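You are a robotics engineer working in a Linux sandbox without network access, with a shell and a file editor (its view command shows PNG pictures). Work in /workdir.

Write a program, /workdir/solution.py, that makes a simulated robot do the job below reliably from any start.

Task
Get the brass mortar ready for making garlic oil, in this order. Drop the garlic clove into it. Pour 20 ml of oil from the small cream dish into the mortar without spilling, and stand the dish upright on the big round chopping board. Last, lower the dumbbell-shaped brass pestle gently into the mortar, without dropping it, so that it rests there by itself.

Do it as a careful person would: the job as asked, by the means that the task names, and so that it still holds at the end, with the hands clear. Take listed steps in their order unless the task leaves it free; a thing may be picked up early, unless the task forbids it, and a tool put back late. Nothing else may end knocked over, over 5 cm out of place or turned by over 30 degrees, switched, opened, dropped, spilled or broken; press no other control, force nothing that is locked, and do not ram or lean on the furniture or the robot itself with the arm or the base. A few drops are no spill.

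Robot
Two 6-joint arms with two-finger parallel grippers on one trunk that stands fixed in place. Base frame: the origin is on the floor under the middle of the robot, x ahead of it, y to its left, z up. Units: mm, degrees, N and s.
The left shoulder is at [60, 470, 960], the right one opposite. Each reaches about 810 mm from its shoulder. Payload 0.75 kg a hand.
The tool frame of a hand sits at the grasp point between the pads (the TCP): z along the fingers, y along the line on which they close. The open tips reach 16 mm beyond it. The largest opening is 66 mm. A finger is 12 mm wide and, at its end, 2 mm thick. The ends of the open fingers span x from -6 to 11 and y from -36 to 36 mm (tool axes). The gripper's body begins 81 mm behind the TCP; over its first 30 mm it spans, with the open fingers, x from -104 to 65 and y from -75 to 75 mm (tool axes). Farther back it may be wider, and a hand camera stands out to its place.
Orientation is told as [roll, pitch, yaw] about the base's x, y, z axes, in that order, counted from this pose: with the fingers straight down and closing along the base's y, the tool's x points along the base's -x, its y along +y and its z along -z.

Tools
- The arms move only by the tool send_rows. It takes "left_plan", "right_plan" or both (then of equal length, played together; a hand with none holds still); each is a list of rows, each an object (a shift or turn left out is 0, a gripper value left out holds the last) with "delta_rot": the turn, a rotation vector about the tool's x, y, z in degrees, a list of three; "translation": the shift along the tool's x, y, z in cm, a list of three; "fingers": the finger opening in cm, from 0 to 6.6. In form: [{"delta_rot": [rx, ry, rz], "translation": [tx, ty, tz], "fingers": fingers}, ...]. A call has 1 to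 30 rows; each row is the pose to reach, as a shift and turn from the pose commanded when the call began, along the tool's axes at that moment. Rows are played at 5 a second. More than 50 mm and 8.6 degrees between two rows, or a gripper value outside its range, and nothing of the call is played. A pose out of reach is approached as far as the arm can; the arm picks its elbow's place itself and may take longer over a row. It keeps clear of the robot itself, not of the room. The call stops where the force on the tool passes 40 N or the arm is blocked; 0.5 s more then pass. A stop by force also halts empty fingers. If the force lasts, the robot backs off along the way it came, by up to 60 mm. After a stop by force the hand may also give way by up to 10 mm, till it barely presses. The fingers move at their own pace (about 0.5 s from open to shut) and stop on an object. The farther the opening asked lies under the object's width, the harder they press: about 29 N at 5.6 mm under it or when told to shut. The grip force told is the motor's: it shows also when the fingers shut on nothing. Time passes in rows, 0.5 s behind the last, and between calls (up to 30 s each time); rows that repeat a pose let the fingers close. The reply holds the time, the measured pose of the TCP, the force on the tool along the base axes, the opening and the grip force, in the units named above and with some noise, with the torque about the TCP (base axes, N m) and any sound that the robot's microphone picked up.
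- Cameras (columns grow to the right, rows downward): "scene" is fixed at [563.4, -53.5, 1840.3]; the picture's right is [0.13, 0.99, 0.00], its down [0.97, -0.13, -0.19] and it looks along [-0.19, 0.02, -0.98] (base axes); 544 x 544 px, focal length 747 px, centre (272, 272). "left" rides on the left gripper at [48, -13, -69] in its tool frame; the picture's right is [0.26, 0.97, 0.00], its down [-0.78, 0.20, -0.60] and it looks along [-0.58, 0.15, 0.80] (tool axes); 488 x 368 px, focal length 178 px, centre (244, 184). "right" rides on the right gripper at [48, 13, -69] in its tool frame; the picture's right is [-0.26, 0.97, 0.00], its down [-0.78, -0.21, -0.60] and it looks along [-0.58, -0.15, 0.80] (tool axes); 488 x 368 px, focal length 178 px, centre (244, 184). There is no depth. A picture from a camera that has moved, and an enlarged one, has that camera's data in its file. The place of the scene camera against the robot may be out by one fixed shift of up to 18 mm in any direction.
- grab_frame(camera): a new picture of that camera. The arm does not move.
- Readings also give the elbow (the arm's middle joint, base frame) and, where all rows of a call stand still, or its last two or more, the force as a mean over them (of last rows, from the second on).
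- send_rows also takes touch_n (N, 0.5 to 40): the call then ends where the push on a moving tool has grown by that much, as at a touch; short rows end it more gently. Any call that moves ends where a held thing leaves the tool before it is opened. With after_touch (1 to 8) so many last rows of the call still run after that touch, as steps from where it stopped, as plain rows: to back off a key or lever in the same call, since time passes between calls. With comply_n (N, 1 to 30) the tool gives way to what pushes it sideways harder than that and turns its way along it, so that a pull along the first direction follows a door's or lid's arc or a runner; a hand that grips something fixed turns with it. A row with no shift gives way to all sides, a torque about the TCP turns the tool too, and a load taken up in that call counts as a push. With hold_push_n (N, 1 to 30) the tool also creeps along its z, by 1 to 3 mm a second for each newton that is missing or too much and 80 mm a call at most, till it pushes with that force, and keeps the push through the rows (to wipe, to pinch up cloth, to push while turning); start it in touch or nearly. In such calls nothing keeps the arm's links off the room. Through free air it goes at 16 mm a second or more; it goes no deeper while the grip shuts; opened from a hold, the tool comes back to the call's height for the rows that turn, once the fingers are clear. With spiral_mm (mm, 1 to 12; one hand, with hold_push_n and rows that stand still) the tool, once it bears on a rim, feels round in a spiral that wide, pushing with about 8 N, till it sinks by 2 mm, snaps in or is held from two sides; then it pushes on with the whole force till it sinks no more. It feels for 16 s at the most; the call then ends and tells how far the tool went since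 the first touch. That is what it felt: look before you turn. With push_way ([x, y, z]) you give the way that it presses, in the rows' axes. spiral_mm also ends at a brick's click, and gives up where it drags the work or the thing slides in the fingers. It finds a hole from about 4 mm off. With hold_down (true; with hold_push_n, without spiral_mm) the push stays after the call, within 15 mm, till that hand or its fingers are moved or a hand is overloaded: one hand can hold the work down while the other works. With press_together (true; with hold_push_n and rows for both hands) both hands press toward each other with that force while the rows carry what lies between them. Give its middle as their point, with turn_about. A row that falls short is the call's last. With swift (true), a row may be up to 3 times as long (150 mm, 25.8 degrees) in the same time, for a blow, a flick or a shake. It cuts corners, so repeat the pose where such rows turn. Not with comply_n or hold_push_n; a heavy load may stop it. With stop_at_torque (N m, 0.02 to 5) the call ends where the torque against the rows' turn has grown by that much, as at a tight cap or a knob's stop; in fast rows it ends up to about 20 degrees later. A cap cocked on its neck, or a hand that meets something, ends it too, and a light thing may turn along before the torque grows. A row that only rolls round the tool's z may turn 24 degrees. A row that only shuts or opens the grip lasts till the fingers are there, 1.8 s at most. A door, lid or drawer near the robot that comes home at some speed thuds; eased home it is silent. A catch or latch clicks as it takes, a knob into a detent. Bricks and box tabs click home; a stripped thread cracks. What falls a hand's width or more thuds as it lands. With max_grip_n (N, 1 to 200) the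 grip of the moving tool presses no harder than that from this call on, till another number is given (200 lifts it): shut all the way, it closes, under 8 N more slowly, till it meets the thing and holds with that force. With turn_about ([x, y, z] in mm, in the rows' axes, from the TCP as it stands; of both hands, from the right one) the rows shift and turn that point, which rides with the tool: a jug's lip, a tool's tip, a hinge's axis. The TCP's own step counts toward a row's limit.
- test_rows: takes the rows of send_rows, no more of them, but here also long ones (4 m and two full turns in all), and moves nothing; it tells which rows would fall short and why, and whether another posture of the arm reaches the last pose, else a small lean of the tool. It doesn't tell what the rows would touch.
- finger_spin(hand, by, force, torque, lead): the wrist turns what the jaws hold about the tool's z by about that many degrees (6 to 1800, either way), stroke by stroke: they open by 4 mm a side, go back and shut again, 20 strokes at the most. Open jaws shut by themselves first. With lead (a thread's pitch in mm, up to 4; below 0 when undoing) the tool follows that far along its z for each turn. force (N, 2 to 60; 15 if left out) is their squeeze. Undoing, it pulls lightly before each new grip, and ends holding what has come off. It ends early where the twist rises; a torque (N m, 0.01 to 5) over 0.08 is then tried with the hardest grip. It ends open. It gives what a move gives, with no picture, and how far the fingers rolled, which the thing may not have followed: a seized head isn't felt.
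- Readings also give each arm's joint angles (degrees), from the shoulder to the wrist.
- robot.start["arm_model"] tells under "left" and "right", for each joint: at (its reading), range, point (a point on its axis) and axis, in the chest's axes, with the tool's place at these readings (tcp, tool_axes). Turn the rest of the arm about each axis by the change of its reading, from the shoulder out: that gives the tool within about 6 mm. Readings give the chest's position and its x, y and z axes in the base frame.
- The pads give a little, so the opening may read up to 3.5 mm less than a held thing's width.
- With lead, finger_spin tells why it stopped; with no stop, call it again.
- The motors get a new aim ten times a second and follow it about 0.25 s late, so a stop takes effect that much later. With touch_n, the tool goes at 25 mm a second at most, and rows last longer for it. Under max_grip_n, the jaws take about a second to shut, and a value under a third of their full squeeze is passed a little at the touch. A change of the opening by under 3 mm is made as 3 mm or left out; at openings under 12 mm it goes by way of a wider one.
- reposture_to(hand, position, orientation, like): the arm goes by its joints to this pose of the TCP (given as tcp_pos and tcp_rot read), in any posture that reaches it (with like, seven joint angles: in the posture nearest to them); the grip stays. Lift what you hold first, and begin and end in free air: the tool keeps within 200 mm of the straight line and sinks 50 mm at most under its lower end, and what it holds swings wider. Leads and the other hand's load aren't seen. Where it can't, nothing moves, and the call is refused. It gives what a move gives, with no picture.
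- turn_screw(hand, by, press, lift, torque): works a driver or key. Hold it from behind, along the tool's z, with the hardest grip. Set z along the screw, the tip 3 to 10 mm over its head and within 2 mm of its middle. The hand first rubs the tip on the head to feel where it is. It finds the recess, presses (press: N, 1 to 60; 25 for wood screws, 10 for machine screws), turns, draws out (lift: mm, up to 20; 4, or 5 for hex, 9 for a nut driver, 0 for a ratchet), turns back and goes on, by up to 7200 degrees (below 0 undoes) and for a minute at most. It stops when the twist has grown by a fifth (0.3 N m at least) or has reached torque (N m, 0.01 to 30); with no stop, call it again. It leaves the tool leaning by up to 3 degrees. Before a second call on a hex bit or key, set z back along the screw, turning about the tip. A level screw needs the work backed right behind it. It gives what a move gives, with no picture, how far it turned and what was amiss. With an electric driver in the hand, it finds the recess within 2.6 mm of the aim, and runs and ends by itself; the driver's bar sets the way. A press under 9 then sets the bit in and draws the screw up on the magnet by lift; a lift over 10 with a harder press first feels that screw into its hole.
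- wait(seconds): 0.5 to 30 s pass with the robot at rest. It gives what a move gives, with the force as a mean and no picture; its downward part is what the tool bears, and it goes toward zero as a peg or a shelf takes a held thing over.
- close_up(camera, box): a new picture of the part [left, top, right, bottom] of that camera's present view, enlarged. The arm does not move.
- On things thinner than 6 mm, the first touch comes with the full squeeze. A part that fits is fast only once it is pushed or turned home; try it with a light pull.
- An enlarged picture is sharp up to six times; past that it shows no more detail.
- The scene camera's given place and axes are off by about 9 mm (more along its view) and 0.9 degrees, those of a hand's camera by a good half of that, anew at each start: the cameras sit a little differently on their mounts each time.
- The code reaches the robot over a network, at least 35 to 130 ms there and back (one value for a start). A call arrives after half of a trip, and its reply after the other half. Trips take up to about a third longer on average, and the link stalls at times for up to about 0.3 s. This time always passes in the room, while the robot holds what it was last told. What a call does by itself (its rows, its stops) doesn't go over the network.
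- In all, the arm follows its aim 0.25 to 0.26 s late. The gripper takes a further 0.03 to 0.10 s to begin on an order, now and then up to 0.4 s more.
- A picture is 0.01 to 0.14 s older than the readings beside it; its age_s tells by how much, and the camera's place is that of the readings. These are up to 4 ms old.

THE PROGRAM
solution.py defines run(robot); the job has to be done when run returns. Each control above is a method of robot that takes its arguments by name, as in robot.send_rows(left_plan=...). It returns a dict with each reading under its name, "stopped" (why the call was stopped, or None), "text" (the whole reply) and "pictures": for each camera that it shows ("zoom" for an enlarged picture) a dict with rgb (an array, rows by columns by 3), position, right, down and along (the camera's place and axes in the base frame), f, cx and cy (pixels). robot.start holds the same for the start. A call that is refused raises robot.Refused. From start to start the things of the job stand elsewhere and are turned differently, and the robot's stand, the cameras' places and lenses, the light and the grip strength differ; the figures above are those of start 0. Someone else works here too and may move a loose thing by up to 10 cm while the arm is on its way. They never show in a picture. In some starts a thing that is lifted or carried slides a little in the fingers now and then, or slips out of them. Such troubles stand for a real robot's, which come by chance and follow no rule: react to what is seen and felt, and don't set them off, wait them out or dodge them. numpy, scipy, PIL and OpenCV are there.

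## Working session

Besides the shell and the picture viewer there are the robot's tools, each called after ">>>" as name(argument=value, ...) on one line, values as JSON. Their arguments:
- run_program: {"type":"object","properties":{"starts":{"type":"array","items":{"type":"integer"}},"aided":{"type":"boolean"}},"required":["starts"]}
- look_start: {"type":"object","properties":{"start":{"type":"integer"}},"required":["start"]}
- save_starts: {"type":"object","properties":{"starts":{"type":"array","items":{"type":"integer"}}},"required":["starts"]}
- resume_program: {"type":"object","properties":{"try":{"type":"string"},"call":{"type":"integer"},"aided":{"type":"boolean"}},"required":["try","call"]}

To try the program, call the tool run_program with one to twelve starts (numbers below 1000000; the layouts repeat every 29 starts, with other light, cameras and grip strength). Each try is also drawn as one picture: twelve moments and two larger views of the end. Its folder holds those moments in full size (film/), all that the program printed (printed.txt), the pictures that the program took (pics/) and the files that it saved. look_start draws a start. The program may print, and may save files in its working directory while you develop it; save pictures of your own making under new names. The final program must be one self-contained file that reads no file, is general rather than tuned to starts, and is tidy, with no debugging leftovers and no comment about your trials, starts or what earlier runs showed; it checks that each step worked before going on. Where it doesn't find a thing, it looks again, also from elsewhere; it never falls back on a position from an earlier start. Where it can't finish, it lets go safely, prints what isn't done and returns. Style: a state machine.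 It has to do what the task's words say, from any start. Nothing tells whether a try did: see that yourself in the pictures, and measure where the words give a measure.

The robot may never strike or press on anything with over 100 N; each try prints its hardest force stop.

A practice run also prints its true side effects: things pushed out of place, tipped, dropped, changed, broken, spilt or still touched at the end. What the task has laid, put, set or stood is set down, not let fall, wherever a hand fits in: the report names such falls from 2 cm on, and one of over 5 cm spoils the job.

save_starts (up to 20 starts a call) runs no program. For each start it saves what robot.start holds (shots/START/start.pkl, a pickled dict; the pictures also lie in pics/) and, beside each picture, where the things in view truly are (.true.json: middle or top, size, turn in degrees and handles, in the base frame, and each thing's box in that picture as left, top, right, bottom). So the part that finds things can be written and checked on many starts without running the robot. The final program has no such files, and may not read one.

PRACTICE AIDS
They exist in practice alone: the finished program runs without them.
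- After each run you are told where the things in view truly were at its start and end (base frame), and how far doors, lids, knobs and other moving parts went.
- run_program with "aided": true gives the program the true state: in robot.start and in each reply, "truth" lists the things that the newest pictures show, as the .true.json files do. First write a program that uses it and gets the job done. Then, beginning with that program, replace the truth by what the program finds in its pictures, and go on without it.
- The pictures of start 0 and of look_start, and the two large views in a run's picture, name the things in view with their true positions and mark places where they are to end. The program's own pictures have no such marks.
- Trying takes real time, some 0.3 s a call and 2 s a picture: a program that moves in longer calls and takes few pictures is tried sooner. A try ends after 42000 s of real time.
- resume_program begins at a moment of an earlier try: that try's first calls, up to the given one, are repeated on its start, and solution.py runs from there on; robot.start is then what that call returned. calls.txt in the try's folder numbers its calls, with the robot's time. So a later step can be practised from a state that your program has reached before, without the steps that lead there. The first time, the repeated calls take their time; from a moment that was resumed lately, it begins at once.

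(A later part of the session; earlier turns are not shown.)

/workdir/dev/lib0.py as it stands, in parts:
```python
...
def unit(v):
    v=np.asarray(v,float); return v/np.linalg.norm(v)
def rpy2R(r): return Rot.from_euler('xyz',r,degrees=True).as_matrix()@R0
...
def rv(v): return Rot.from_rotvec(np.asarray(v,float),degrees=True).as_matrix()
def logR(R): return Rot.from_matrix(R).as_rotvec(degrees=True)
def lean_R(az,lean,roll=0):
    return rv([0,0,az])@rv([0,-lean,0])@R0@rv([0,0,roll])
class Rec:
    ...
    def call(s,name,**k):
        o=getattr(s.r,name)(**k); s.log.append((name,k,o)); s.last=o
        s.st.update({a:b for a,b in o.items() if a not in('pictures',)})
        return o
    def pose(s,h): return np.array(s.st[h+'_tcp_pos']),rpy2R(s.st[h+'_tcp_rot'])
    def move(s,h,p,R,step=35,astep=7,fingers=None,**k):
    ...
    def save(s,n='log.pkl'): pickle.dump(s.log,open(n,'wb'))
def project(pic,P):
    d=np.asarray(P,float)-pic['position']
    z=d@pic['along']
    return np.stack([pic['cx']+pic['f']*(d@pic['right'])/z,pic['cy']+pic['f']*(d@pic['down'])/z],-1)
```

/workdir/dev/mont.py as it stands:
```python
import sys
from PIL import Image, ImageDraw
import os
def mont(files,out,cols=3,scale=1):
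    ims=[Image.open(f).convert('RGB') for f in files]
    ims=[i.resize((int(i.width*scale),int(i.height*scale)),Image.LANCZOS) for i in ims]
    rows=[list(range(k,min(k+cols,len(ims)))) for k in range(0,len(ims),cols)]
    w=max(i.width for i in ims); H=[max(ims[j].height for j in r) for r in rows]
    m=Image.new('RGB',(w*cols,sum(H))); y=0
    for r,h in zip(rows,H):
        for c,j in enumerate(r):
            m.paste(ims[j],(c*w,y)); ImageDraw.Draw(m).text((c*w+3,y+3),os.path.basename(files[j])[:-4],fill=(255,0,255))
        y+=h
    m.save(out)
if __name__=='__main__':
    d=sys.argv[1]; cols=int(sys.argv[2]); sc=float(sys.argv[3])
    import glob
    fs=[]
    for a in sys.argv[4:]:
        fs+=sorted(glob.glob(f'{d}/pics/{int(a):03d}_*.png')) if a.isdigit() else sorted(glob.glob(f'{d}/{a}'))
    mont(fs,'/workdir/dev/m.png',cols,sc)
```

View /workdir/dev/m.png

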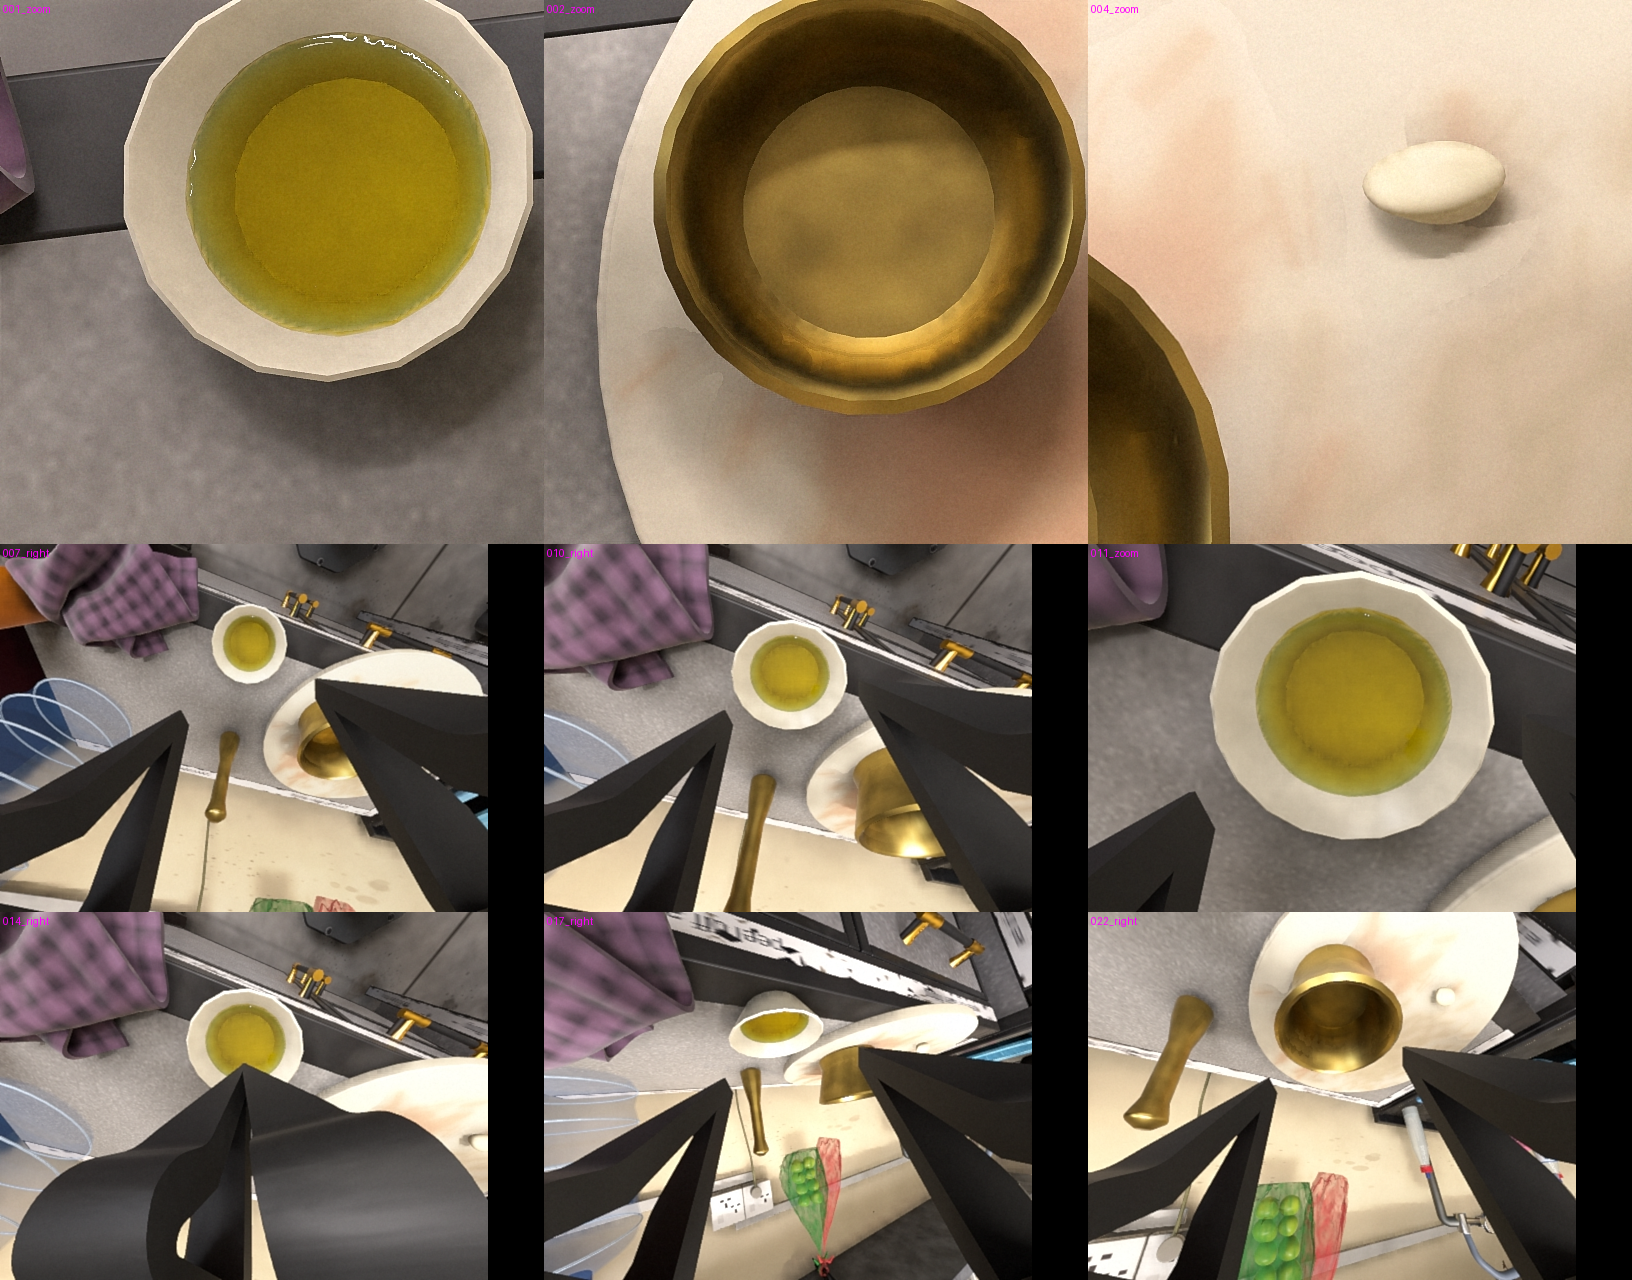

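```bash
cd /workdir; cat >> dev/lib0.py <<'E'
CAM={'right':(np.array([48,13,-69.]),unit([-0.58,-0.15,0.80])),'left':(np.array([48,-13,-69.]),unit([-0.58,0.15,0.80]))}
def zoom(r,cam,u,v,h):
    W,H=(544,544) if cam=='scene' else (488,368)
    hw=h*W/H
    l=int(round(min(max(u-hw,0),W-2*hw))); t=int(round(min(max(v-h,0),H-2*h)))
    return r.call('close_up',camera=cam,box=[l,t,int(l+2*hw),int(t+2*h)])['pictures']['zoom']
def truth(o): return {t['name']:t for t in o['truth']}
def view(r,h,target,az,lean,dist,roll=0,off=(0,0,0)):
    R=lean_R(az,lean,roll); c,al=CAM[h]
    al=unit(al+np.array(off))
    return np.asarray(target)-R@(c+al*dist),R
E
cat dev/lib0.py > solution.py; cat >> solution.py <<'E'
def run(robot):
    r=Rec(robot)
    try:
        T=truth(robot.start)
        sc=robot.start['pictures']['scene']
        d=np.array(T['oil dish']['centre']); m=np.array(T['brass mortar']['centre']); pe=np.array(T['pestle']['centre']); cl=np.array(T['garlic clove']['centre'])
        u,v=project(sc,d); zoom(r,'scene',u,v,55)
        zoom(r,'right',178,178,31); zoom(r,'right',325,145,31)
        zoom(r,'left',178,135,31); zoom(r,'left',325,178,31)
        def look(h,tg,az,lean,dist,hh,roll=0,off=(0.3,0,0.2)):
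            p,R=view(r,h,tg,az,lean,dist,roll,off)
            r.move(h,p,R); 
            o=r.call('grab_frame',camera=h); pic=o['pictures'][h]
            u,v=project(pic,tg)
            if hh: zoom(r,h,u,v,hh)
            print('pic',len(r.log)-1,u,v)
        az=math.degrees(math.atan2(d[1]+470,d[0]-60))
        look('right',d+[0,0,17],az,0,200,60)
        look('right',d+[0,0,17],az,0,150,70)
        look('right',d+[0,0,17],az,25,150,70)
        look('right',d+[0,0,17],az,45,160,70)
        look('right',d+[0,0,17],az,68,170,60)
        p,R=r.pose('right'); r.move('right',p+[-30,0,60],R)
        az=math.degrees(math.atan2(pe[1]+470,pe[0]-60))
        look('right',pe,az+10,68,200,110)
        zoom(r,'right',244,90,50); zoom(r,'right',244,200,50)
        az=math.degrees(math.atan2(m[1]+470,m[0]-60))
        look('right',m+[0,0,20],az,68,200,80)
        p,R=r.pose('right'); r.move('right',p+[0,0,100],R)
        look('right',m+[0,0,38],az,30,180,80)
        p,R=r.pose('right'); r.move('right',[300,-250,1100],lean_R(40,20))
        az=math.degrees(math.atan2(cl[1]-470,cl[0]-60))
        look('left',cl,az,20,200,40)
        look('left',cl,az,20,130,40)
        look('left',cl,az,55,150,40)
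    finally:
        r.save()
E
```

```text
(no output)
```

>>> run_program(starts=[1], aided=true)

```text
start 1: the program ran to its end; ended at 26 s after 43 calls; force stops 0; side effects: none; picture: runs/004_start1/film.png
truly, at the start (base frame, mm): garlic clove middle [483.0, 115.0, 874.0], turned -88.0 degrees; brass mortar middle [545.0, -5.0, 905.0], turned -90.0 degrees; oil dish middle [606.0, -257.0, 867.0], turned 73.0 degrees; chopping board middle [585.0, 85.0, 858.0], turned -90.0 degrees; pestle middle [655.0, -150.0, 934.0], turned -90.0 degrees; dish rag middle [479.0, -346.0, 868.0], its own corners [[519.0, -279.0, 854.0], [484.0, -366.0, 853.0], [414.0, -398.0, 826.0], [410.0, -254.0, 844.0]], 32% lying open
truly, at the end (base frame, mm): garlic clove middle [483.0, 115.0, 874.0], turned -88.0 degrees; brass mortar middle [545.0, -5.0, 905.0], turned -90.0 degrees; oil dish middle [606.0, -257.0, 867.0], turned 73.0 degrees; chopping board middle [585.0, 85.0, 858.0], turned -90.0 degrees; pestle middle [655.0, -150.0, 934.0], turned -90.0 degrees; cabinet drawer middle [549.0, 133.0, 688.0], slid to 0.0 (shut 0.0, open 260.0); dish rag middle [479.0, -346.0, 868.0], its own corners [[519.0, -279.0, 854.0], [484.0, -366.0, 853.0], [414.0, -398.0, 826.0], [410.0, -254.0, 844.0]], 32% lying open; chilli squeeze bottle middle [505.0, -448.0, 955.0], turned -90.0 degrees; sink scraper middle [628.0, 396.0, 859.0], turned -88.0 degrees; spice jar middle [463.0, -578.0, 1280.0], turned -118.0 degrees; water jug middle [695.0, -422.0, 1015.0], turned -90.0 degrees
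truly, parts that move: cabinet drawer slides from 0 (shut) to 260 (open) mm: 0 at the start, 0 to 0 on the way, 0 at the end
] T [-0.01, 0.28, -0.03] q [22.4, 28.8, 0.0, 75.8, -0.5, 52.7, 1.1] op 65.9 0.0 None t 6.9
pic 14 232.27389370620762 141.58968709687838
move right [ 550.9 -267.9  946.8] err [ 1.4 -2.   1.5] [ 0.2 -0.3 -0.4] F [18.3, 5.9, -2.5] T [-0.08, 0.29, -0.05] q [22.5, 13.7, 0.0, 106.0, -4.2, 15.0, 5.2] op 65.9 0.2 None t 8.7
pic 17 233.65878653765196 118.66060104669593
move right [ 522.5 -277.5  921.3] err [21.3  4.7 21.4] [-6.  15.1 -0.2] F [15.4, 7.7, -3.7] T [-0.24, 0.36, -0.19] q [22.6, 12.2, 0.0, 113.4, -25.2, 3.0, 25.9] op 65.9 0.0 None t 10.3
pic 20 234.27462277560517 119.13067652210658
move right [ 513.8 -272.8 1002.7] err [ 1.8 -0.1 -0.2] [ 0.2 -0.9  0.1] F [14.6, 6.1, -3.5] T [0.13, -0.29, 0.09] q [24.5, 1.9, 0.0, 114.7, -14.7, 11.2, 16.1] op 65.9 0.0 None t 11.7
move right [ 555.2 -208.8  974.5] err [-33.7 -45.1  38.9] [ -4.8   8.1 -12.2] F [1.8, -0.3, 6.8] T [-0.16, 0.38, 0.12] q [24.5, 2.7, 0.0, 115.0, 19.4, 4.1, -20.0] op 65.9 0.1 None t 13.1
pic 24 272.92798933721275 107.74896896397314
move right [451.4 -73.2 965.5] err [  62.5 -159.1   41.3] [ -4.8   7.  -15.7] F [1.0, -3.5, 6.1] T [-0.11, 0.32, 0.17] q [27.4, 3.7, 0.0, 115.6, 28.5, 1.4, -28.7] op 65.9 0.2 None t 14.9
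pic 29 418.5721470239943 52.45559589707838
move right [ 513.9 -232.3 1106.8] err [  -0.3    0.4 -100.7] [0.  0.2 0.1] F [-4.9, -2.0, 0.8] T [0.01, -0.37, -0.14] q [27.4, 3.8, 0.0, 115.6, 30.7, 1.5, -30.7] op 65.9 0.1 None t 16.2
move right [ 499.1  -31.3 1031.8] err [  13.2 -200.1  -27. ] [ 17.2 -23.3 -15.1] F [-10.2, -3.3, 0.0] T [0.11, -0.29, -0.24] q [27.4, 3.8, 0.0, 115.6, 30.4, 2.0, -30.8] op 65.9 0.1 None t 17.2
pic 33 416.0982484211047 75.92761103384046
move right [ 300 -250 1100] err [ 1.5 -0.1 -9.4] [-0.7  0.7  0.1] F [2.2, 1.3, -8.3] T [0.16, -0.25, 0.01] q [43.0, -18.3, 0.0, 105.2, -1.1, 74.2, 3.0] op 65.9 0.0 None t 19.8
move left [437.2 133.1 986.4] err [-1.4  0.5  8.7] [-0.6 -0.3  0.2] F [2.4, -3.3, 6.5] T [0.27, 0.14, 0.02] q [42.1, 15.7, 0.0, 84.0, -0.7, 59.7, 2.5] op 65.9 0.1 None t 21.9
pic 37 258.64457247632413 115.88232626372083
move left [474.6 114.8 930.1] err [-2.7  2.  -7.9] [ 0.4  0.8 -0.5] F [-15.3, 11.6, -1.6] T [0.32, 0.25, 0.02] q [40.6, 27.3, 0.0, 79.8, 0.2, 53.8, 0.0] op 65.9 0.1 None t 23.5
pic 40 255.2019829839271 131.53688146627013
move left [434.7 144.5 922.9] err [ 10.3  -7.5 -10.9] [4.1 5.3 0. ] F [12.1, -12.7, -3.6] T [0.28, 0.23, 0.15] q [41.1, 13.8, 0.0, 116.0, -19.8, 2.0, 20.7] op 65.9 0.0 None t 26.0
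pic 43 254.0784546937866 138.49267191098963
```

```bash
cd /workdir; python3 dev/mont.py runs/004_start1 3 1 1 2 3 11 14 17 20 24 33 37 40 43
```

```text
(no output)
```

View /workdir/dev/m.png

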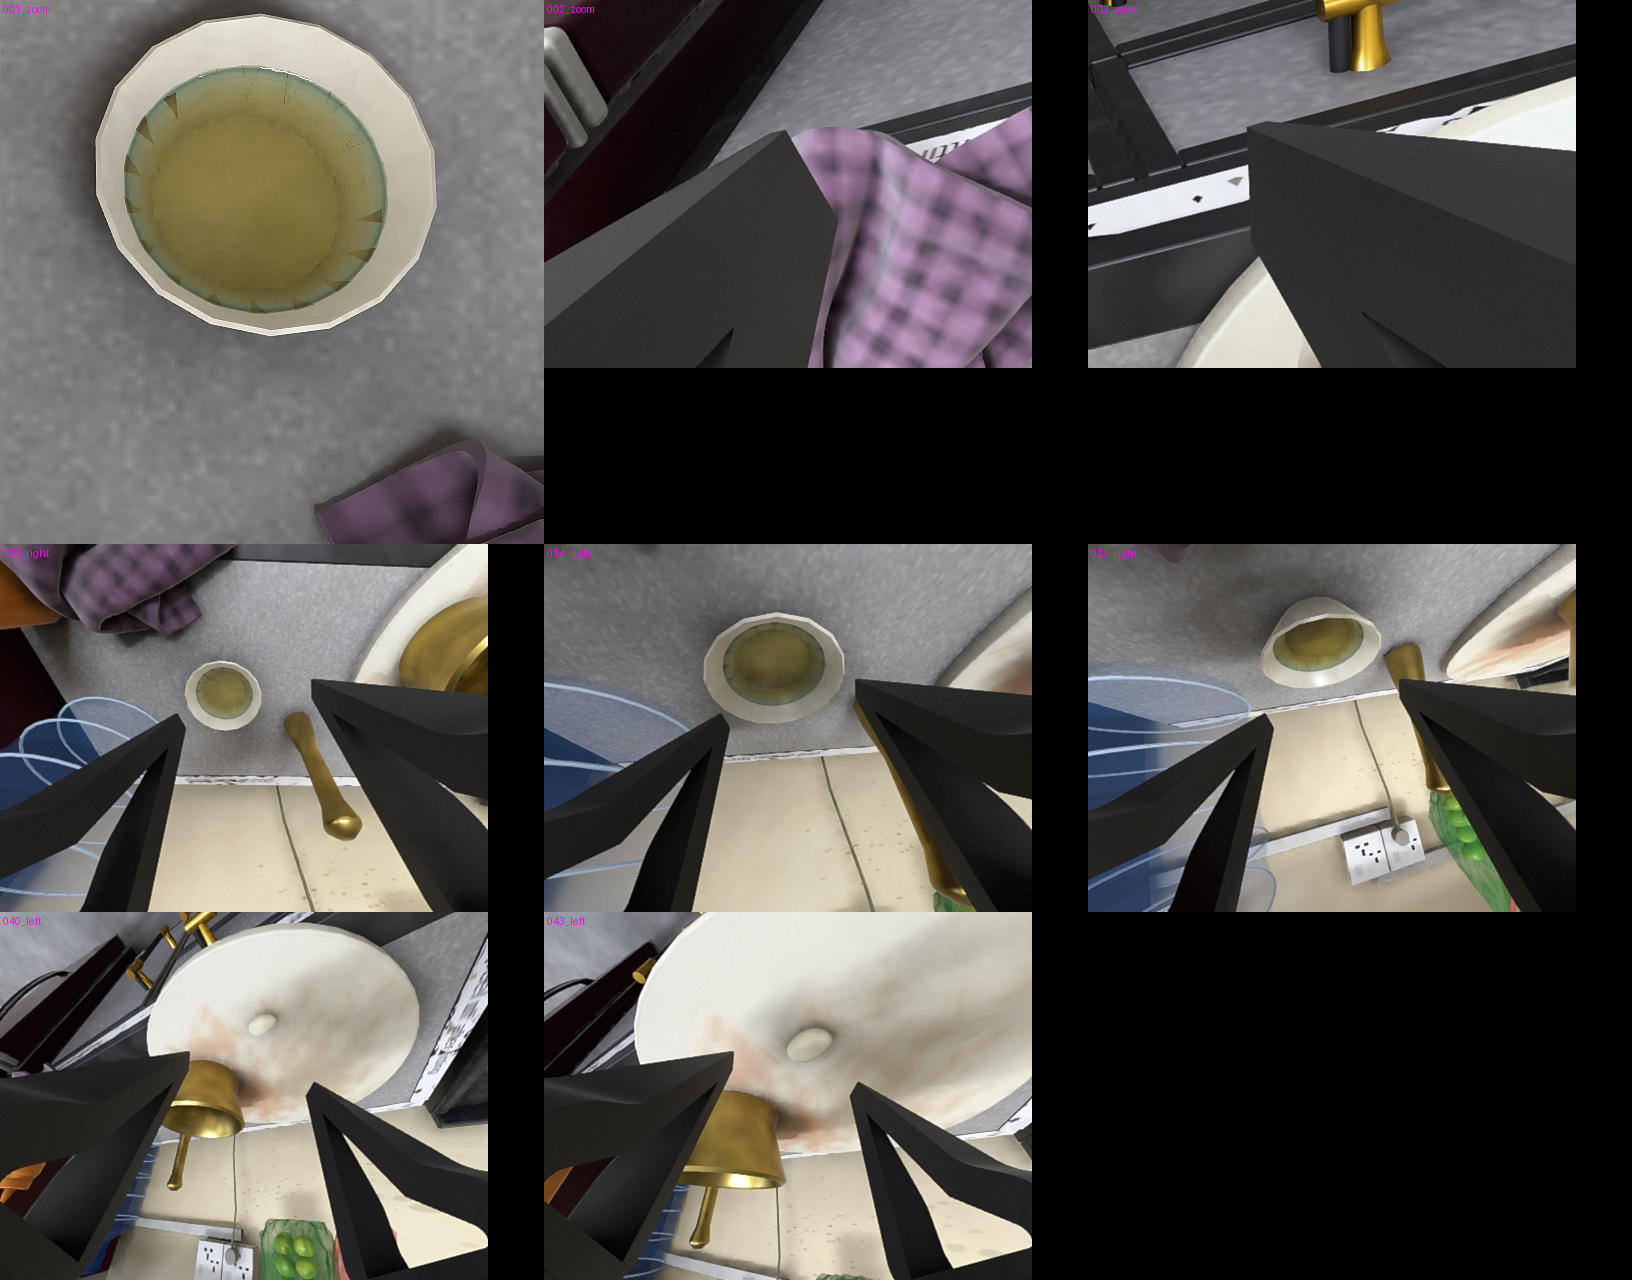

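```bash
cd /workdir; ls runs/004_start1/pics/*.png | xargs -n1 basename | tr '\n' ' '; cat > dev/lm.py <<'E'
import sys,pickle,glob
import numpy as np
from PIL import Image, ImageDraw
def load(d):
    d=glob.glob(f'/workdir/runs/{int(d):03d}_*')[0] if str(d).isdigit() else d
    return pickle.load(open(d+'/log.pkl','rb'))
def sheet(ims,labels=None,cols=3,scale=1,out='/workdir/dev/m.png'):
    ims=[Image.fromarray(np.ascontiguousarray(i)).convert('RGB') for i in ims]
    if scale!=1: ims=[i.resize((int(i.width*scale),int(i.height*scale)),Image.LANCZOS) for i in ims]
    rows=[list(range(k,min(k+cols,len(ims)))) for k in range(0,len(ims),cols)]
    w=max(i.width for i in ims); H=[max(ims[j].height for j in r) for r in rows]
    m=Image.new('RGB',(w*min(cols,len(ims)),sum(H))); y=0
    for r,h in zip(rows,H):
        for c,j in enumerate(r):
            m.paste(ims[j],(c*w,y))
            if labels: ImageDraw.Draw(m).text((c*w+3,y+3),str(labels[j]),fill=(255,0,255),font_size=16)
        y+=h
    m.save(out)
def pic(L,i): return list(L[i][2]['pictures'].values())[0]
if __name__=='__main__':
    L=load(sys.argv[1])
    if len(sys.argv)==2:
        print([(i,l[0][:5],l[1].get('camera','')) for i,l in enumerate(L) if l[2].get('pictures')])
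    else:
        idx=[int(a) for a in sys.argv[4:]]
        sheet([pic(L,i)['rgb'] for i in idx],idx,int(sys.argv[2]),float(sys.argv[3]))
E
python3 dev/lm.py 4; head -8 runs/004_start1/printed.txt;  python3 dev/lm.py 4 3 1 11 14 17 20 24 25 26 40 43
```

```text
000_left.png 000_right.png 000_scene.png 001_zoom.png 002_zoom.png 003_zoom.png 004_zoom.png 005_zoom.png 007_right.png 008_zoom.png 011_right.png 012_zoom.png 014_right.png 015_zoom.png 017_right.png 018_zoom.png 021_right.png 022_zoom.png 025_right.png 026_zoom.png 027_zoom.png 028_zoom.png 030_right.png 031_zoom.png 035_right.png 036_zoom.png 040_left.png 041_zoom.png 043_left.png 044_zoom.png 046_left.png 047_zoom.png [(0, 'start', ''), (1, 'close', 'scene'), (2, 'close', 'right'), (3, 'close', 'right'), (4, 'close', 'left'), (5, 'close', 'left'), (7, 'grab_', 'right'), (8, 'close', 'right'), (10, 'grab_', 'right'), (11, 'close', 'right'), (13, 'grab_', 'right'), (14, 'close', 'right'), (16, 'grab_', 'right'), (17, 'close', 'right'), (19, 'grab_', 'right'), (20, 'close', 'right'), (23, 'grab_', 'right'), (24, 'close', 'right'), (25, 'close', 'right'), (26, 'close', 'right'), (28, 'grab_', 'right'), (29, 'close', 'right'), (32, 'grab_', 'right'), (33, 'close', 'right'), (36, 'grab_', 'left'), (37, 'close', 'left'), (39, 'grab_', 'left'), (40, 'close', 'left'), (42, 'grab_', 'left'), (43, 'close', 'left')]
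move right [ 595.3 -244.4 1005.6] err [-49.1  14.6  23.7] [ 0.4  0.4 -3.1] F [-6.4, -2.0, 1.0] T [0.12, -0.38, -0.07] q [26.1, 51.6, 0.0, 12.8, 0.6, 115.7, 8.1] op 65.9 0.0 None t 3.7
pic 8 219.93510655564162 153.90116942449407
move right [ 610.3 -246.2  958. ] err [-57.4  13.3  62.4] [ 0.5  0.3 -2.6] F [-4.5, -1.6, 2.5] T [-0.28, 0.28, -0.06] q [25.5, 52.6, 0.0, 12.8, 0.6, 114.7, 7.0] op 65.9 0.0 None t 5.0
pic 11 221.19065588111798 153.1196801072289
move right [ 580.5 -257.9  954.4] err [  1.8   1.4 -19.6] [-0.8  2.   0.2] F [22.1, 8.8, -0.5] T [-0.01, 0.28, -0.03] q [22.4, 28.8, 0.0, 75.8, -0.5, 52.7, 1.1] op 65.9 0.0 None t 6.9
pic 14 232.27389370620762 141.58968709687838
move right [ 550.9 -267.9  946.8] err [ 1.4 -2.   1.5] [ 0.2 -0.3 -0.4] F [18.3, 5.9, -2.5] T [-0.08, 0.29, -0.05] q [22.5, 13.7, 0.0, 106.0, -4.2, 15.0, 5.2] op 65.9 0.2 None t 8.7
pic 17 233.65878653765196 118.66060104669593
```

View /workdir/dev/m.png

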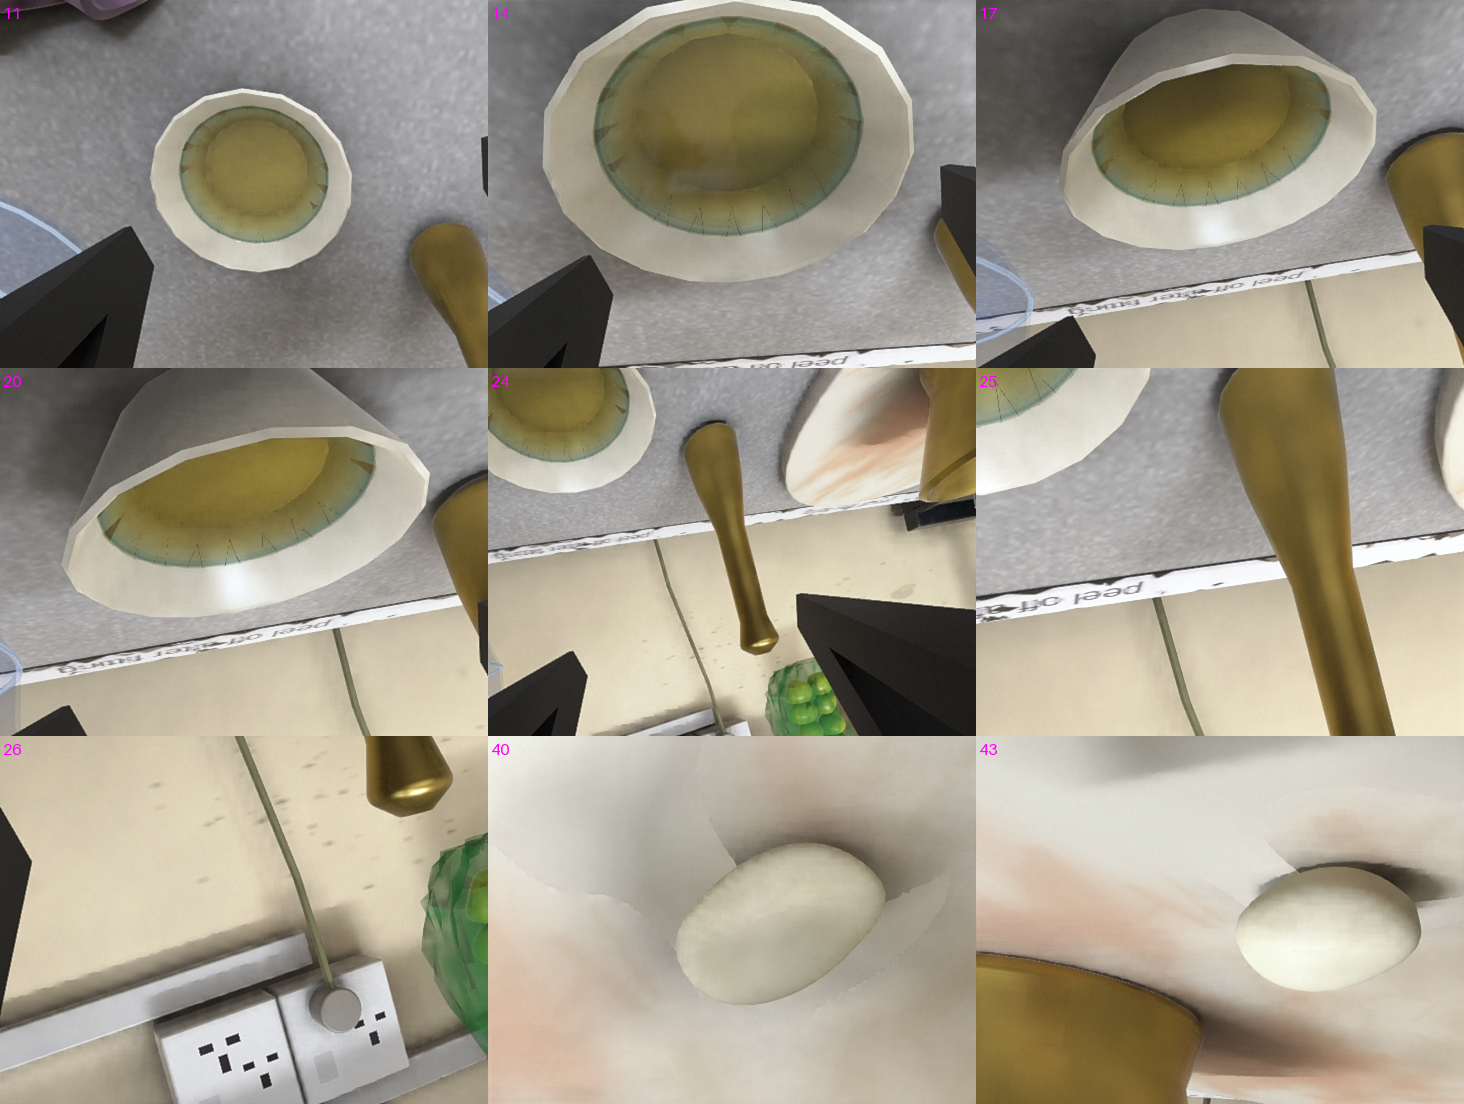

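```bash
cd /workdir; cat > dev/fit0.py <<'E'
import sys; sys.path.insert(0,'/workdir/dev')
from lib0 import *
from lm import *
from scipy.optimize import least_squares
from scipy.ndimage import gaussian_filter1d
def poly(r,z,yaw,n=18,per=8):
    a=np.radians(yaw)+2*np.pi*np.arange(n+1)/n
    V=np.stack([r*np.cos(a),r*np.sin(a),np.full(n+1,z)],1)
    t=((np.arange(per)+.5)/per)[None,:,None]
    P=(V[:-1,None]*(1-t)+V[1:,None]*t).reshape(-1,3)
    T=np.repeat(np.diff(V,axis=0),per,0)
    return P,T/np.linalg.norm(T,axis=1)[:,None]
def circ(r,z,n=144):
    a=2*np.pi*np.arange(n)/n
    return np.stack([r*np.cos(a),r*np.sin(a),np.full(n,z)],1),np.stack([-np.sin(a),np.cos(a),0*a],1)
def normals(pic,P,T):
    uv=project(pic,P); d=project(pic,P+T*0.1)-uv
    n=np.stack([d[:,1],-d[:,0]],1); n/=np.linalg.norm(n,axis=1)[:,None]
    if np.mean(np.sum((uv-uv.mean(0))*n,1))<0: n=-n
    return uv,n
def search(ch,uv,n,w,pol,sig=1.0):
    s=np.arange(-w-2,w+2.01,.5)
    X=(uv[:,None]+n[:,None]*s[None,:,None]-0.5).astype(np.float32)
    pr=cv2.remap(ch,X[...,0],X[...,1],cv2.INTER_LINEAR,borderMode=cv2.BORDER_CONSTANT,borderValue=float('nan'))
    g=gaussian_filter1d(pr,sig*2,axis=1,order=1)*2
    g=np.abs(g) if pol==0 else g*pol
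    g=np.nan_to_num(g)
    k=np.argmax(g[:,4:-4],1)+4; i=np.arange(len(k))
    a,b,c=g[i,k-1],g[i,k],g[i,k+1]
    o=np.clip(0.5*(a-c)/np.minimum(a-2*b+c,-1e-6),-1,1)
    return uv+n*(s[k]+o*.5)[:,None],b
def draw(pic,curves,pts=(),s=2):
    im=cv2.resize(pic['rgb'],None,fx=s,fy=s,interpolation=cv2.INTER_CUBIC)
    for P in curves:
        for u,v in project(pic,P)*s:
            if abs(u)<9999 and abs(v)<9999: cv2.circle(im,(int(u),int(v)),1,(255,0,0),-1)
    for Q in pts:
        for u,v in Q*s: cv2.circle(im,(int(u),int(v)),1,(0,0,255),-1)
    return im
def fit_rim(pic,c,ctr_uv=None,prior=1e-3):
    ch=pic['rgb'].astype(np.float32).mean(2)
    best=None
    c=np.array(c,float)
    if ctr_uv is not None:
        d=(c-pic['position'])@pic['along']
        c=pic['position']+d*(pic['along']+pic['right']*(ctr_uv[0]-pic['cx'])/pic['f']+pic['down']*(ctr_uv[1]-pic['cy'])/pic['f'])
    for y0 in (0,7,14):
        x=np.array([0,0,0,0,0,y0],float)
        def W(x):
            P,T=poly(47,0,x[5]); R=rv([x[3],x[4],0]); return P@R.T+c+x[:3],T@R.T
        for w in (16,10,6,3,2,2):
            uv,n=normals(pic,*W(x)); q,g=search(ch,uv,n,w,-1); ok=g>2
            f=lambda x:np.r_[np.sum((project(pic,W(x)[0])-q)*n,1)[ok],prior*x[3:5]*(w>5 and 1000 or 1)]
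            s=least_squares(f,x,loss='cauchy',f_scale=w/8); x=s.x
        if best is None or s.cost<best[0]: best=(s.cost,x,W(x)[0],q[ok],np.median(np.abs(s.fun)))
    _,x,P,q,med=best
    return c+x[:3],rv([x[3],x[4],0]),x[5],P,q,med
if __name__=='__main__':
    ims=[]
    for run,idx,ctr,c in [(3,1,(328,178),(423,-219,884)),(3,11,(264,162),(423,-219,884)),(4,1,(266,175),(606,-257,884)),(4,11,(252,181),(606,-257,884)),(4,14,(240,120),(606,-257,884)),(4,17,(243,138),(606,-257,884))]:
        L=load(run); p=pic(L,idx)
        C,R,yaw,P,q,med=fit_rim(p,c,ctr)
        print(run,idx,'centre err',np.round(C-c,1),'tilt',np.round(logR(R),2),'yaw',round(yaw%20,1),'med',round(med,2))
        ims.append(draw(p,[P],[q],1))
    sheet(ims)
E
python3 dev/fit0.py
```

```text
3 1 centre err [-18.1  17.8   6.6] tilt [0.06 0.41 0.  ] yaw 14.5 med 0.07
3 11 centre err [-10.1   2.8   5.4] tilt [3.05 4.08 0.  ] yaw 15.9 med 0.13
4 1 centre err [18.9  8.2  8.7] tilt [ 0.32 -0.18  0.  ] yaw 3.2 med 0.08
4 11 centre err [0.2 3.7 6.9] tilt [ 0.16 -0.33  0.  ] yaw 5.0 med 0.07
4 14 centre err [ -7.8   1.  -29.7] tilt [ -3.03 -24.98   0.  ] yaw 0.7 med 0.31
4 17 centre err [ 19.5   7.1 -33.4] tilt [-3.75 -6.35  0.  ] yaw 17.5 med 0.63
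```

View /workdir/dev/m.png

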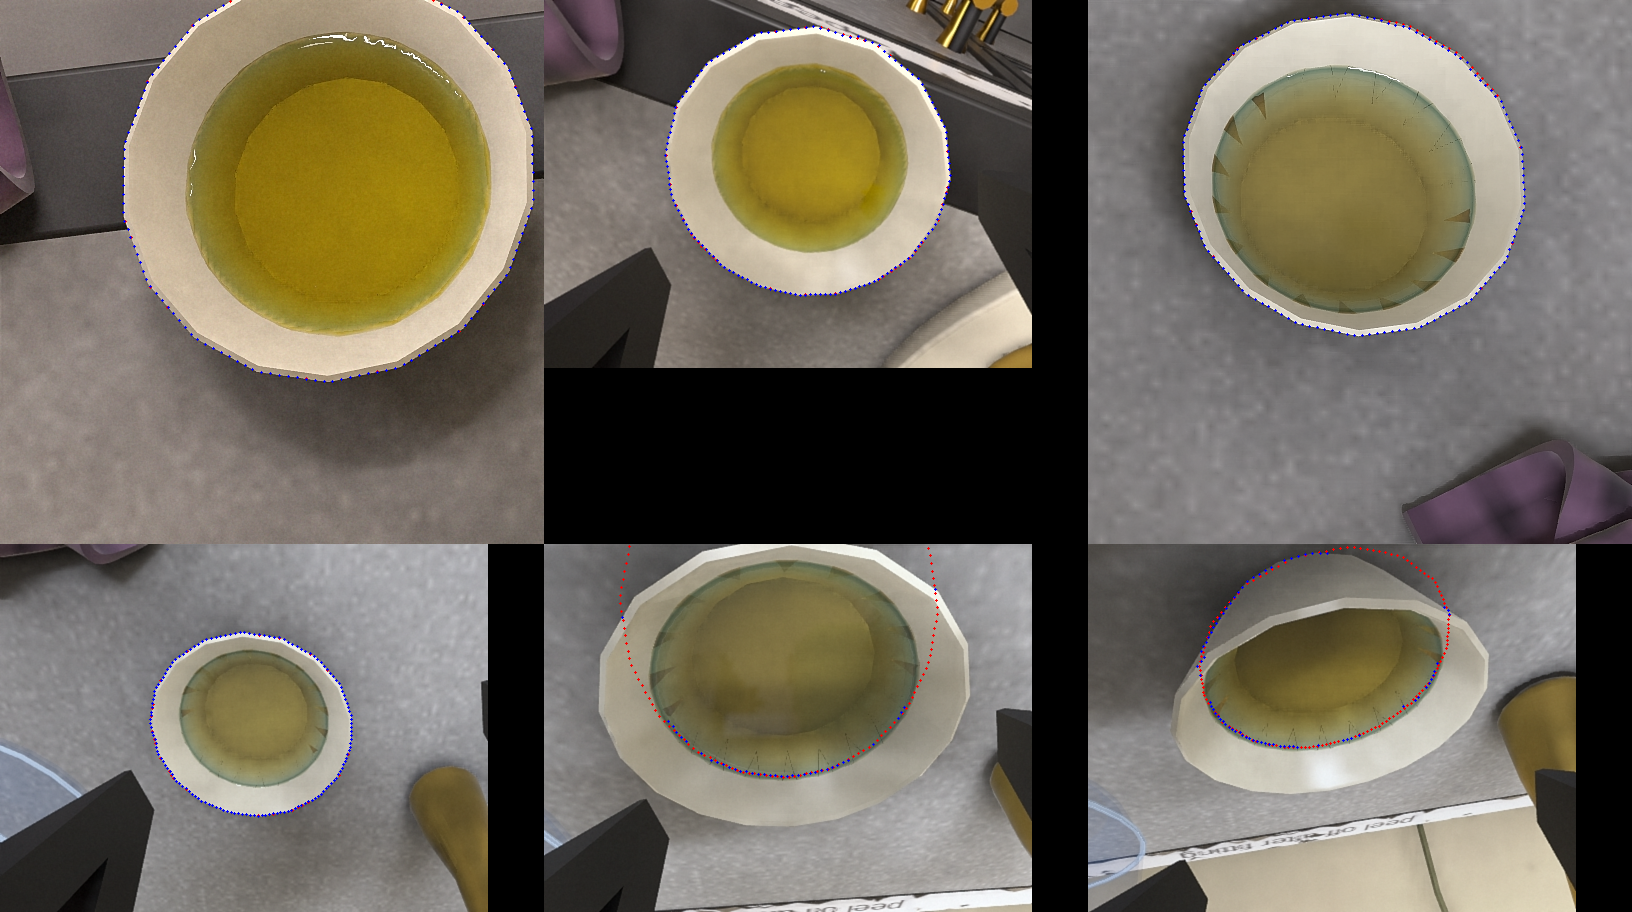

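```bash
cd /workdir; cat > dev/fit1.py <<'E'
from fit0 import *
def fit_curve(pic,C,R,gen,x0,ch,pol,ws=(8,4,2,2),thr=0.7,sig=1.0):
    x=np.array(x0,float)
    def W(x):
        P,T=gen(x); return P@R.T+C,T@R.T
    for w in ws:
        uv,n=normals(pic,*W(x)); q,g=search(ch,uv,n,w,pol,sig); ok=g>thr
        s=least_squares(lambda x:np.sum((project(pic,W(x)[0])-q)*n,1)[ok],x,loss='cauchy',f_scale=w/8); x=s.x
    return x,W(x)[0],q[ok],np.median(np.abs(s.fun))
if __name__=='__main__':
  ims=[]
  for run,idx,ctr,c in [(3,1,(328,178),(423,-219,884)),(3,11,(264,162),(423,-219,884)),(4,1,(266,175),(606,-257,884)),(4,11,(252,181),(606,-257,884)),(4,14,(240,138),(606,-257,888))]:
    L=load(run); p=pic(L,idx)
    C,R,yaw,P,q,med=fit_rim(p,c,ctr)
    print(run,idx,'centre err',np.round(C-c,1),'tilt',np.round(logR(R),2),'yaw',round(yaw%20,1),'med',round(med,2))
    f=p['rgb'].astype(np.float32)
    xo,Po,qo,m=fit_curve(p,C,R,lambda x:circ(x[0],x[1]),[35,-16],f[...,2]+f[...,0],1); print('   oil',xo.round(2),round(m,2))
    xf,Pf,qf,m=fit_curve(p,C,R,lambda x:poly(x[0],x[1],yaw),[26,-31],f[...,0],-1,thr=0.4,sig=1.5); print('   floor',xf.round(2),round(m,2))
    xi,Pi,qi,m=fit_curve(p,C,R,lambda x:poly(x[0],x[1],yaw),[45.2,0],f.mean(2),0,ws=(3,2,2)); print('   inner',xi.round(2),round(m,2))
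    ims.append(draw(p,[P,Po,Pf,Pi],[],1))
  sheet(ims)
E
cd dev; python3 fit1.py
```

```text
3 1 centre err [-18.1  17.8   6.6] tilt [0.06 0.41 0.  ] yaw 14.5 med 0.07
   oil [ 35.06 -13.79] 0.29
   floor [ 26.26 -24.88] 0.35
   inner [45.66  1.02] 0.11
3 11 centre err [-10.1   2.8   5.4] tilt [3.05 4.08 0.  ] yaw 15.9 med 0.13
   oil [ 34.94 -13.57] 0.27
   floor [ 26.12 -23.93] 0.41
   inner [45.59  1.79] 0.16
4 1 centre err [18.9  8.2  8.7] tilt [ 0.32 -0.18  0.  ] yaw 3.2 med 0.08
   oil [ 36.24 -11.97] 0.29
   floor [ 27.15 -31.6 ] 1.48
   inner [45.67  1.2 ] 0.11
4 11 centre err [0.2 3.7 6.9] tilt [ 0.16 -0.33  0.  ] yaw 5.0 med 0.07
   oil [ 36.22 -11.6 ] 0.13
   floor [ 25.05 -27.27] 1.0
   inner [45.74  1.83] 0.18
4 14 centre err [-5.7  1.  -9.1] tilt [ 1.95 12.06  0.  ] yaw 7.3 med 0.58
   oil [ 34.66 -16.2 ] 1.81
   floor [ 26.44 -27.6 ] 1.62
   inner [45.44  0.44] 1.6
```

View /workdir/dev/m.png

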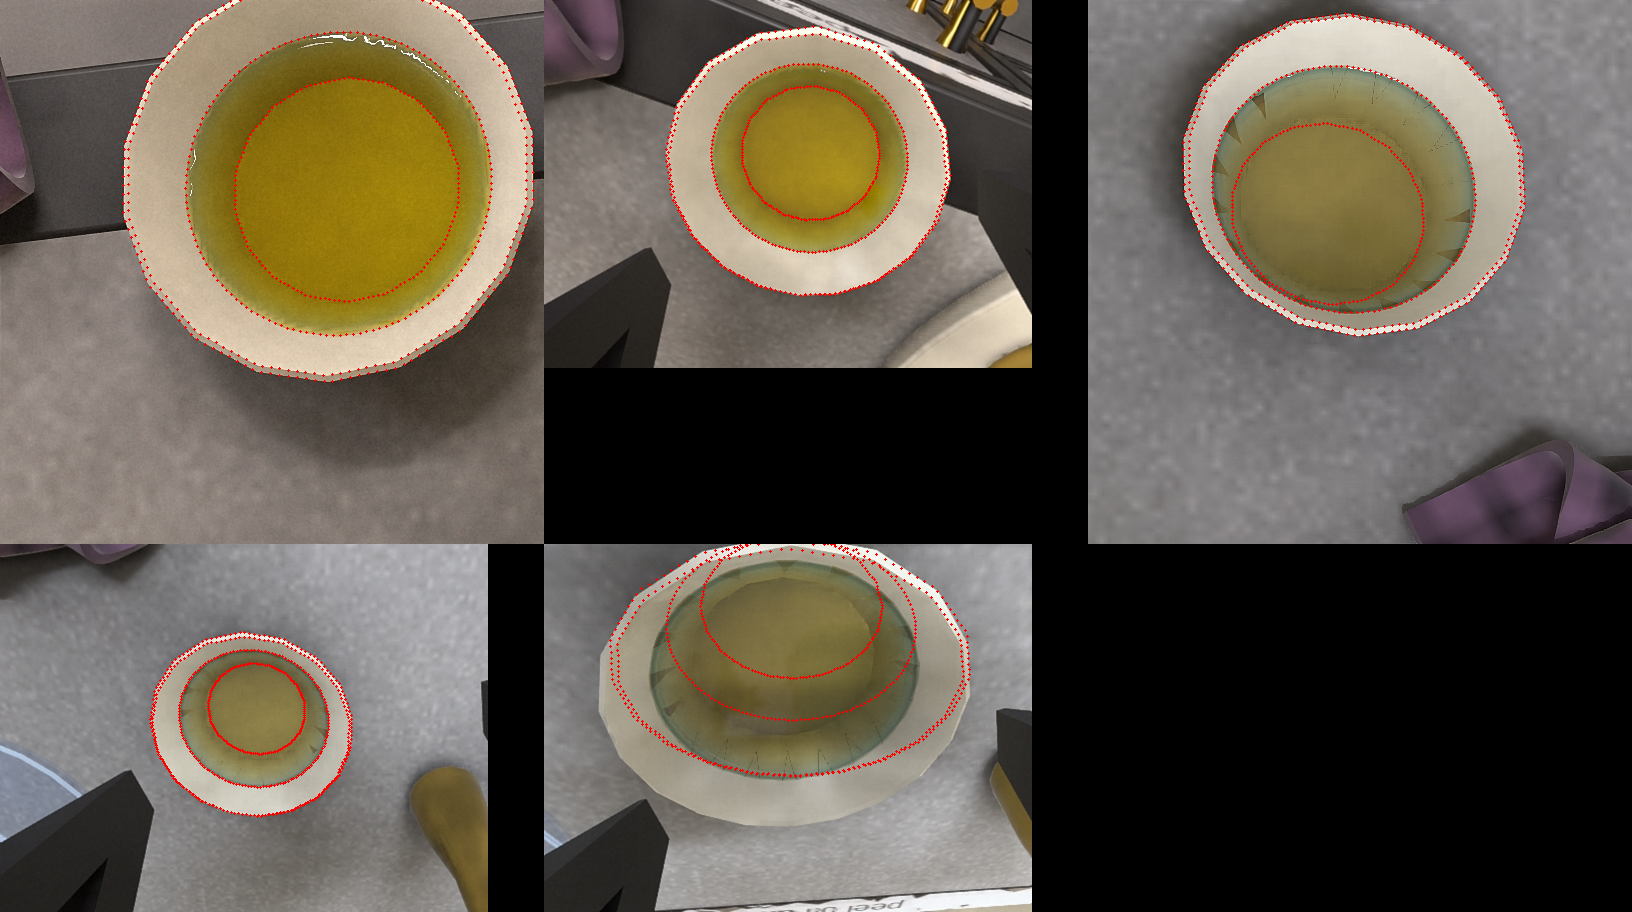

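```bash
cd /workdir/dev; cat > fing.py <<'E'
from fit0 import *
def toolcam(s,h,p=None):
    p=dict(p or s['pictures'][h]); R=rpy2R(s[h+'_tcp_rot']); t=np.array(s[h+'_tcp_pos'])
    p['position']=R.T@(p['position']-t)
    for k in('right','down','along'): p[k]=R.T@p[k]
    return p
def ray(p,u,v): return p['along']+p['right']*(u-p['cx'])/p['f']+p['down']*(v-p['cy'])/p['f']
if __name__=='__main__':
    S=[pickle.load(open(f'/workdir/shots/{i}/start.pkl','rb')) for i in range(40)]
    for h in('right','left'):
        P=[toolcam(s,h) for s in S]
        for k in('position','right','down','along'): print(h,k,np.mean([p[k] for p in P],0).round(4),np.std([p[k] for p in P],0).round(4))
    L=load(4)
    for i,pts,y in((2,[(241,130),(294,217),(278,368),(0,262),(190,327)],-33),(3,[(160,127),(163,243),(233,368),(178,121),(488,151),(488,266),(274,312)],33)):
        p=toolcam(L[0][2],'right',pic(L,i))
        for u,v in pts:
            d=ray(p,u,v); print(i,(u,v),(p['position']+d*(y-p['position'][1])/d[1]).round(1))
    ims=[]
    for h in('right','left'):
        m=np.median([s['pictures'][h]['rgb'] for s in S],0).astype(np.uint8)
        m=np.clip(255*(m/255)**.5,0,255).astype(np.uint8)
        p=toolcam(S[0],h); p['rgb']=m
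        C=np.array([[x,y,16] for x in(-6,6) for y in(-33,33,-35,35)],float)
        ims.append(draw(p,[C],[],1.6))
    sheet(ims,cols=2)
E
python3 fing.py
```

```text
right position [ 47.7621  12.7087 -68.4141] [0.5389 0.3857 0.3857]
right right [-2.559e-01  9.667e-01 -2.000e-04] [0.0011 0.0003 0.001 ]
right down [-0.7759 -0.2055 -0.5965] [0.0007 0.0011 0.0008]
right along [-0.5767 -0.1524  0.8026] [0.0008 0.001  0.0006]
left position [ 47.8779 -12.7069 -69.3618] [0.5481 0.6071 0.1463]
left right [ 2.558e-01  9.667e-01 -2.000e-04] [0.001  0.0003 0.0011]
left down [-0.7759  0.2052 -0.5965] [0.0006 0.0009 0.0007]
left along [-0.5767  0.1527  0.8026] [0.0008 0.0011 0.0005]
2 (241, 130) [ 10.3 -33.   10.3]
2 (294, 217) [  0.1 -33.   10.8]
2 (278, 368) [ -5.4 -33.   -3.7]
2 (0, 262) [ 20.6 -33.  -20.4]
2 (190, 327) [  5.4 -33.   -9.9]
3 (160, 127) [13.9 33.   4.6]
3 (163, 243) [ 4.1 33.   5.1]
3 (233, 368) [  2.6  33.  -10. ]
3 (178, 121) [16.1 33.   0.3]
3 (488, 151) [ 28.6  33.  -34.2]
3 (488, 266) [ 24.7  33.  -35.2]
3 (274, 312) [ 11.1  33.  -16.6]
```

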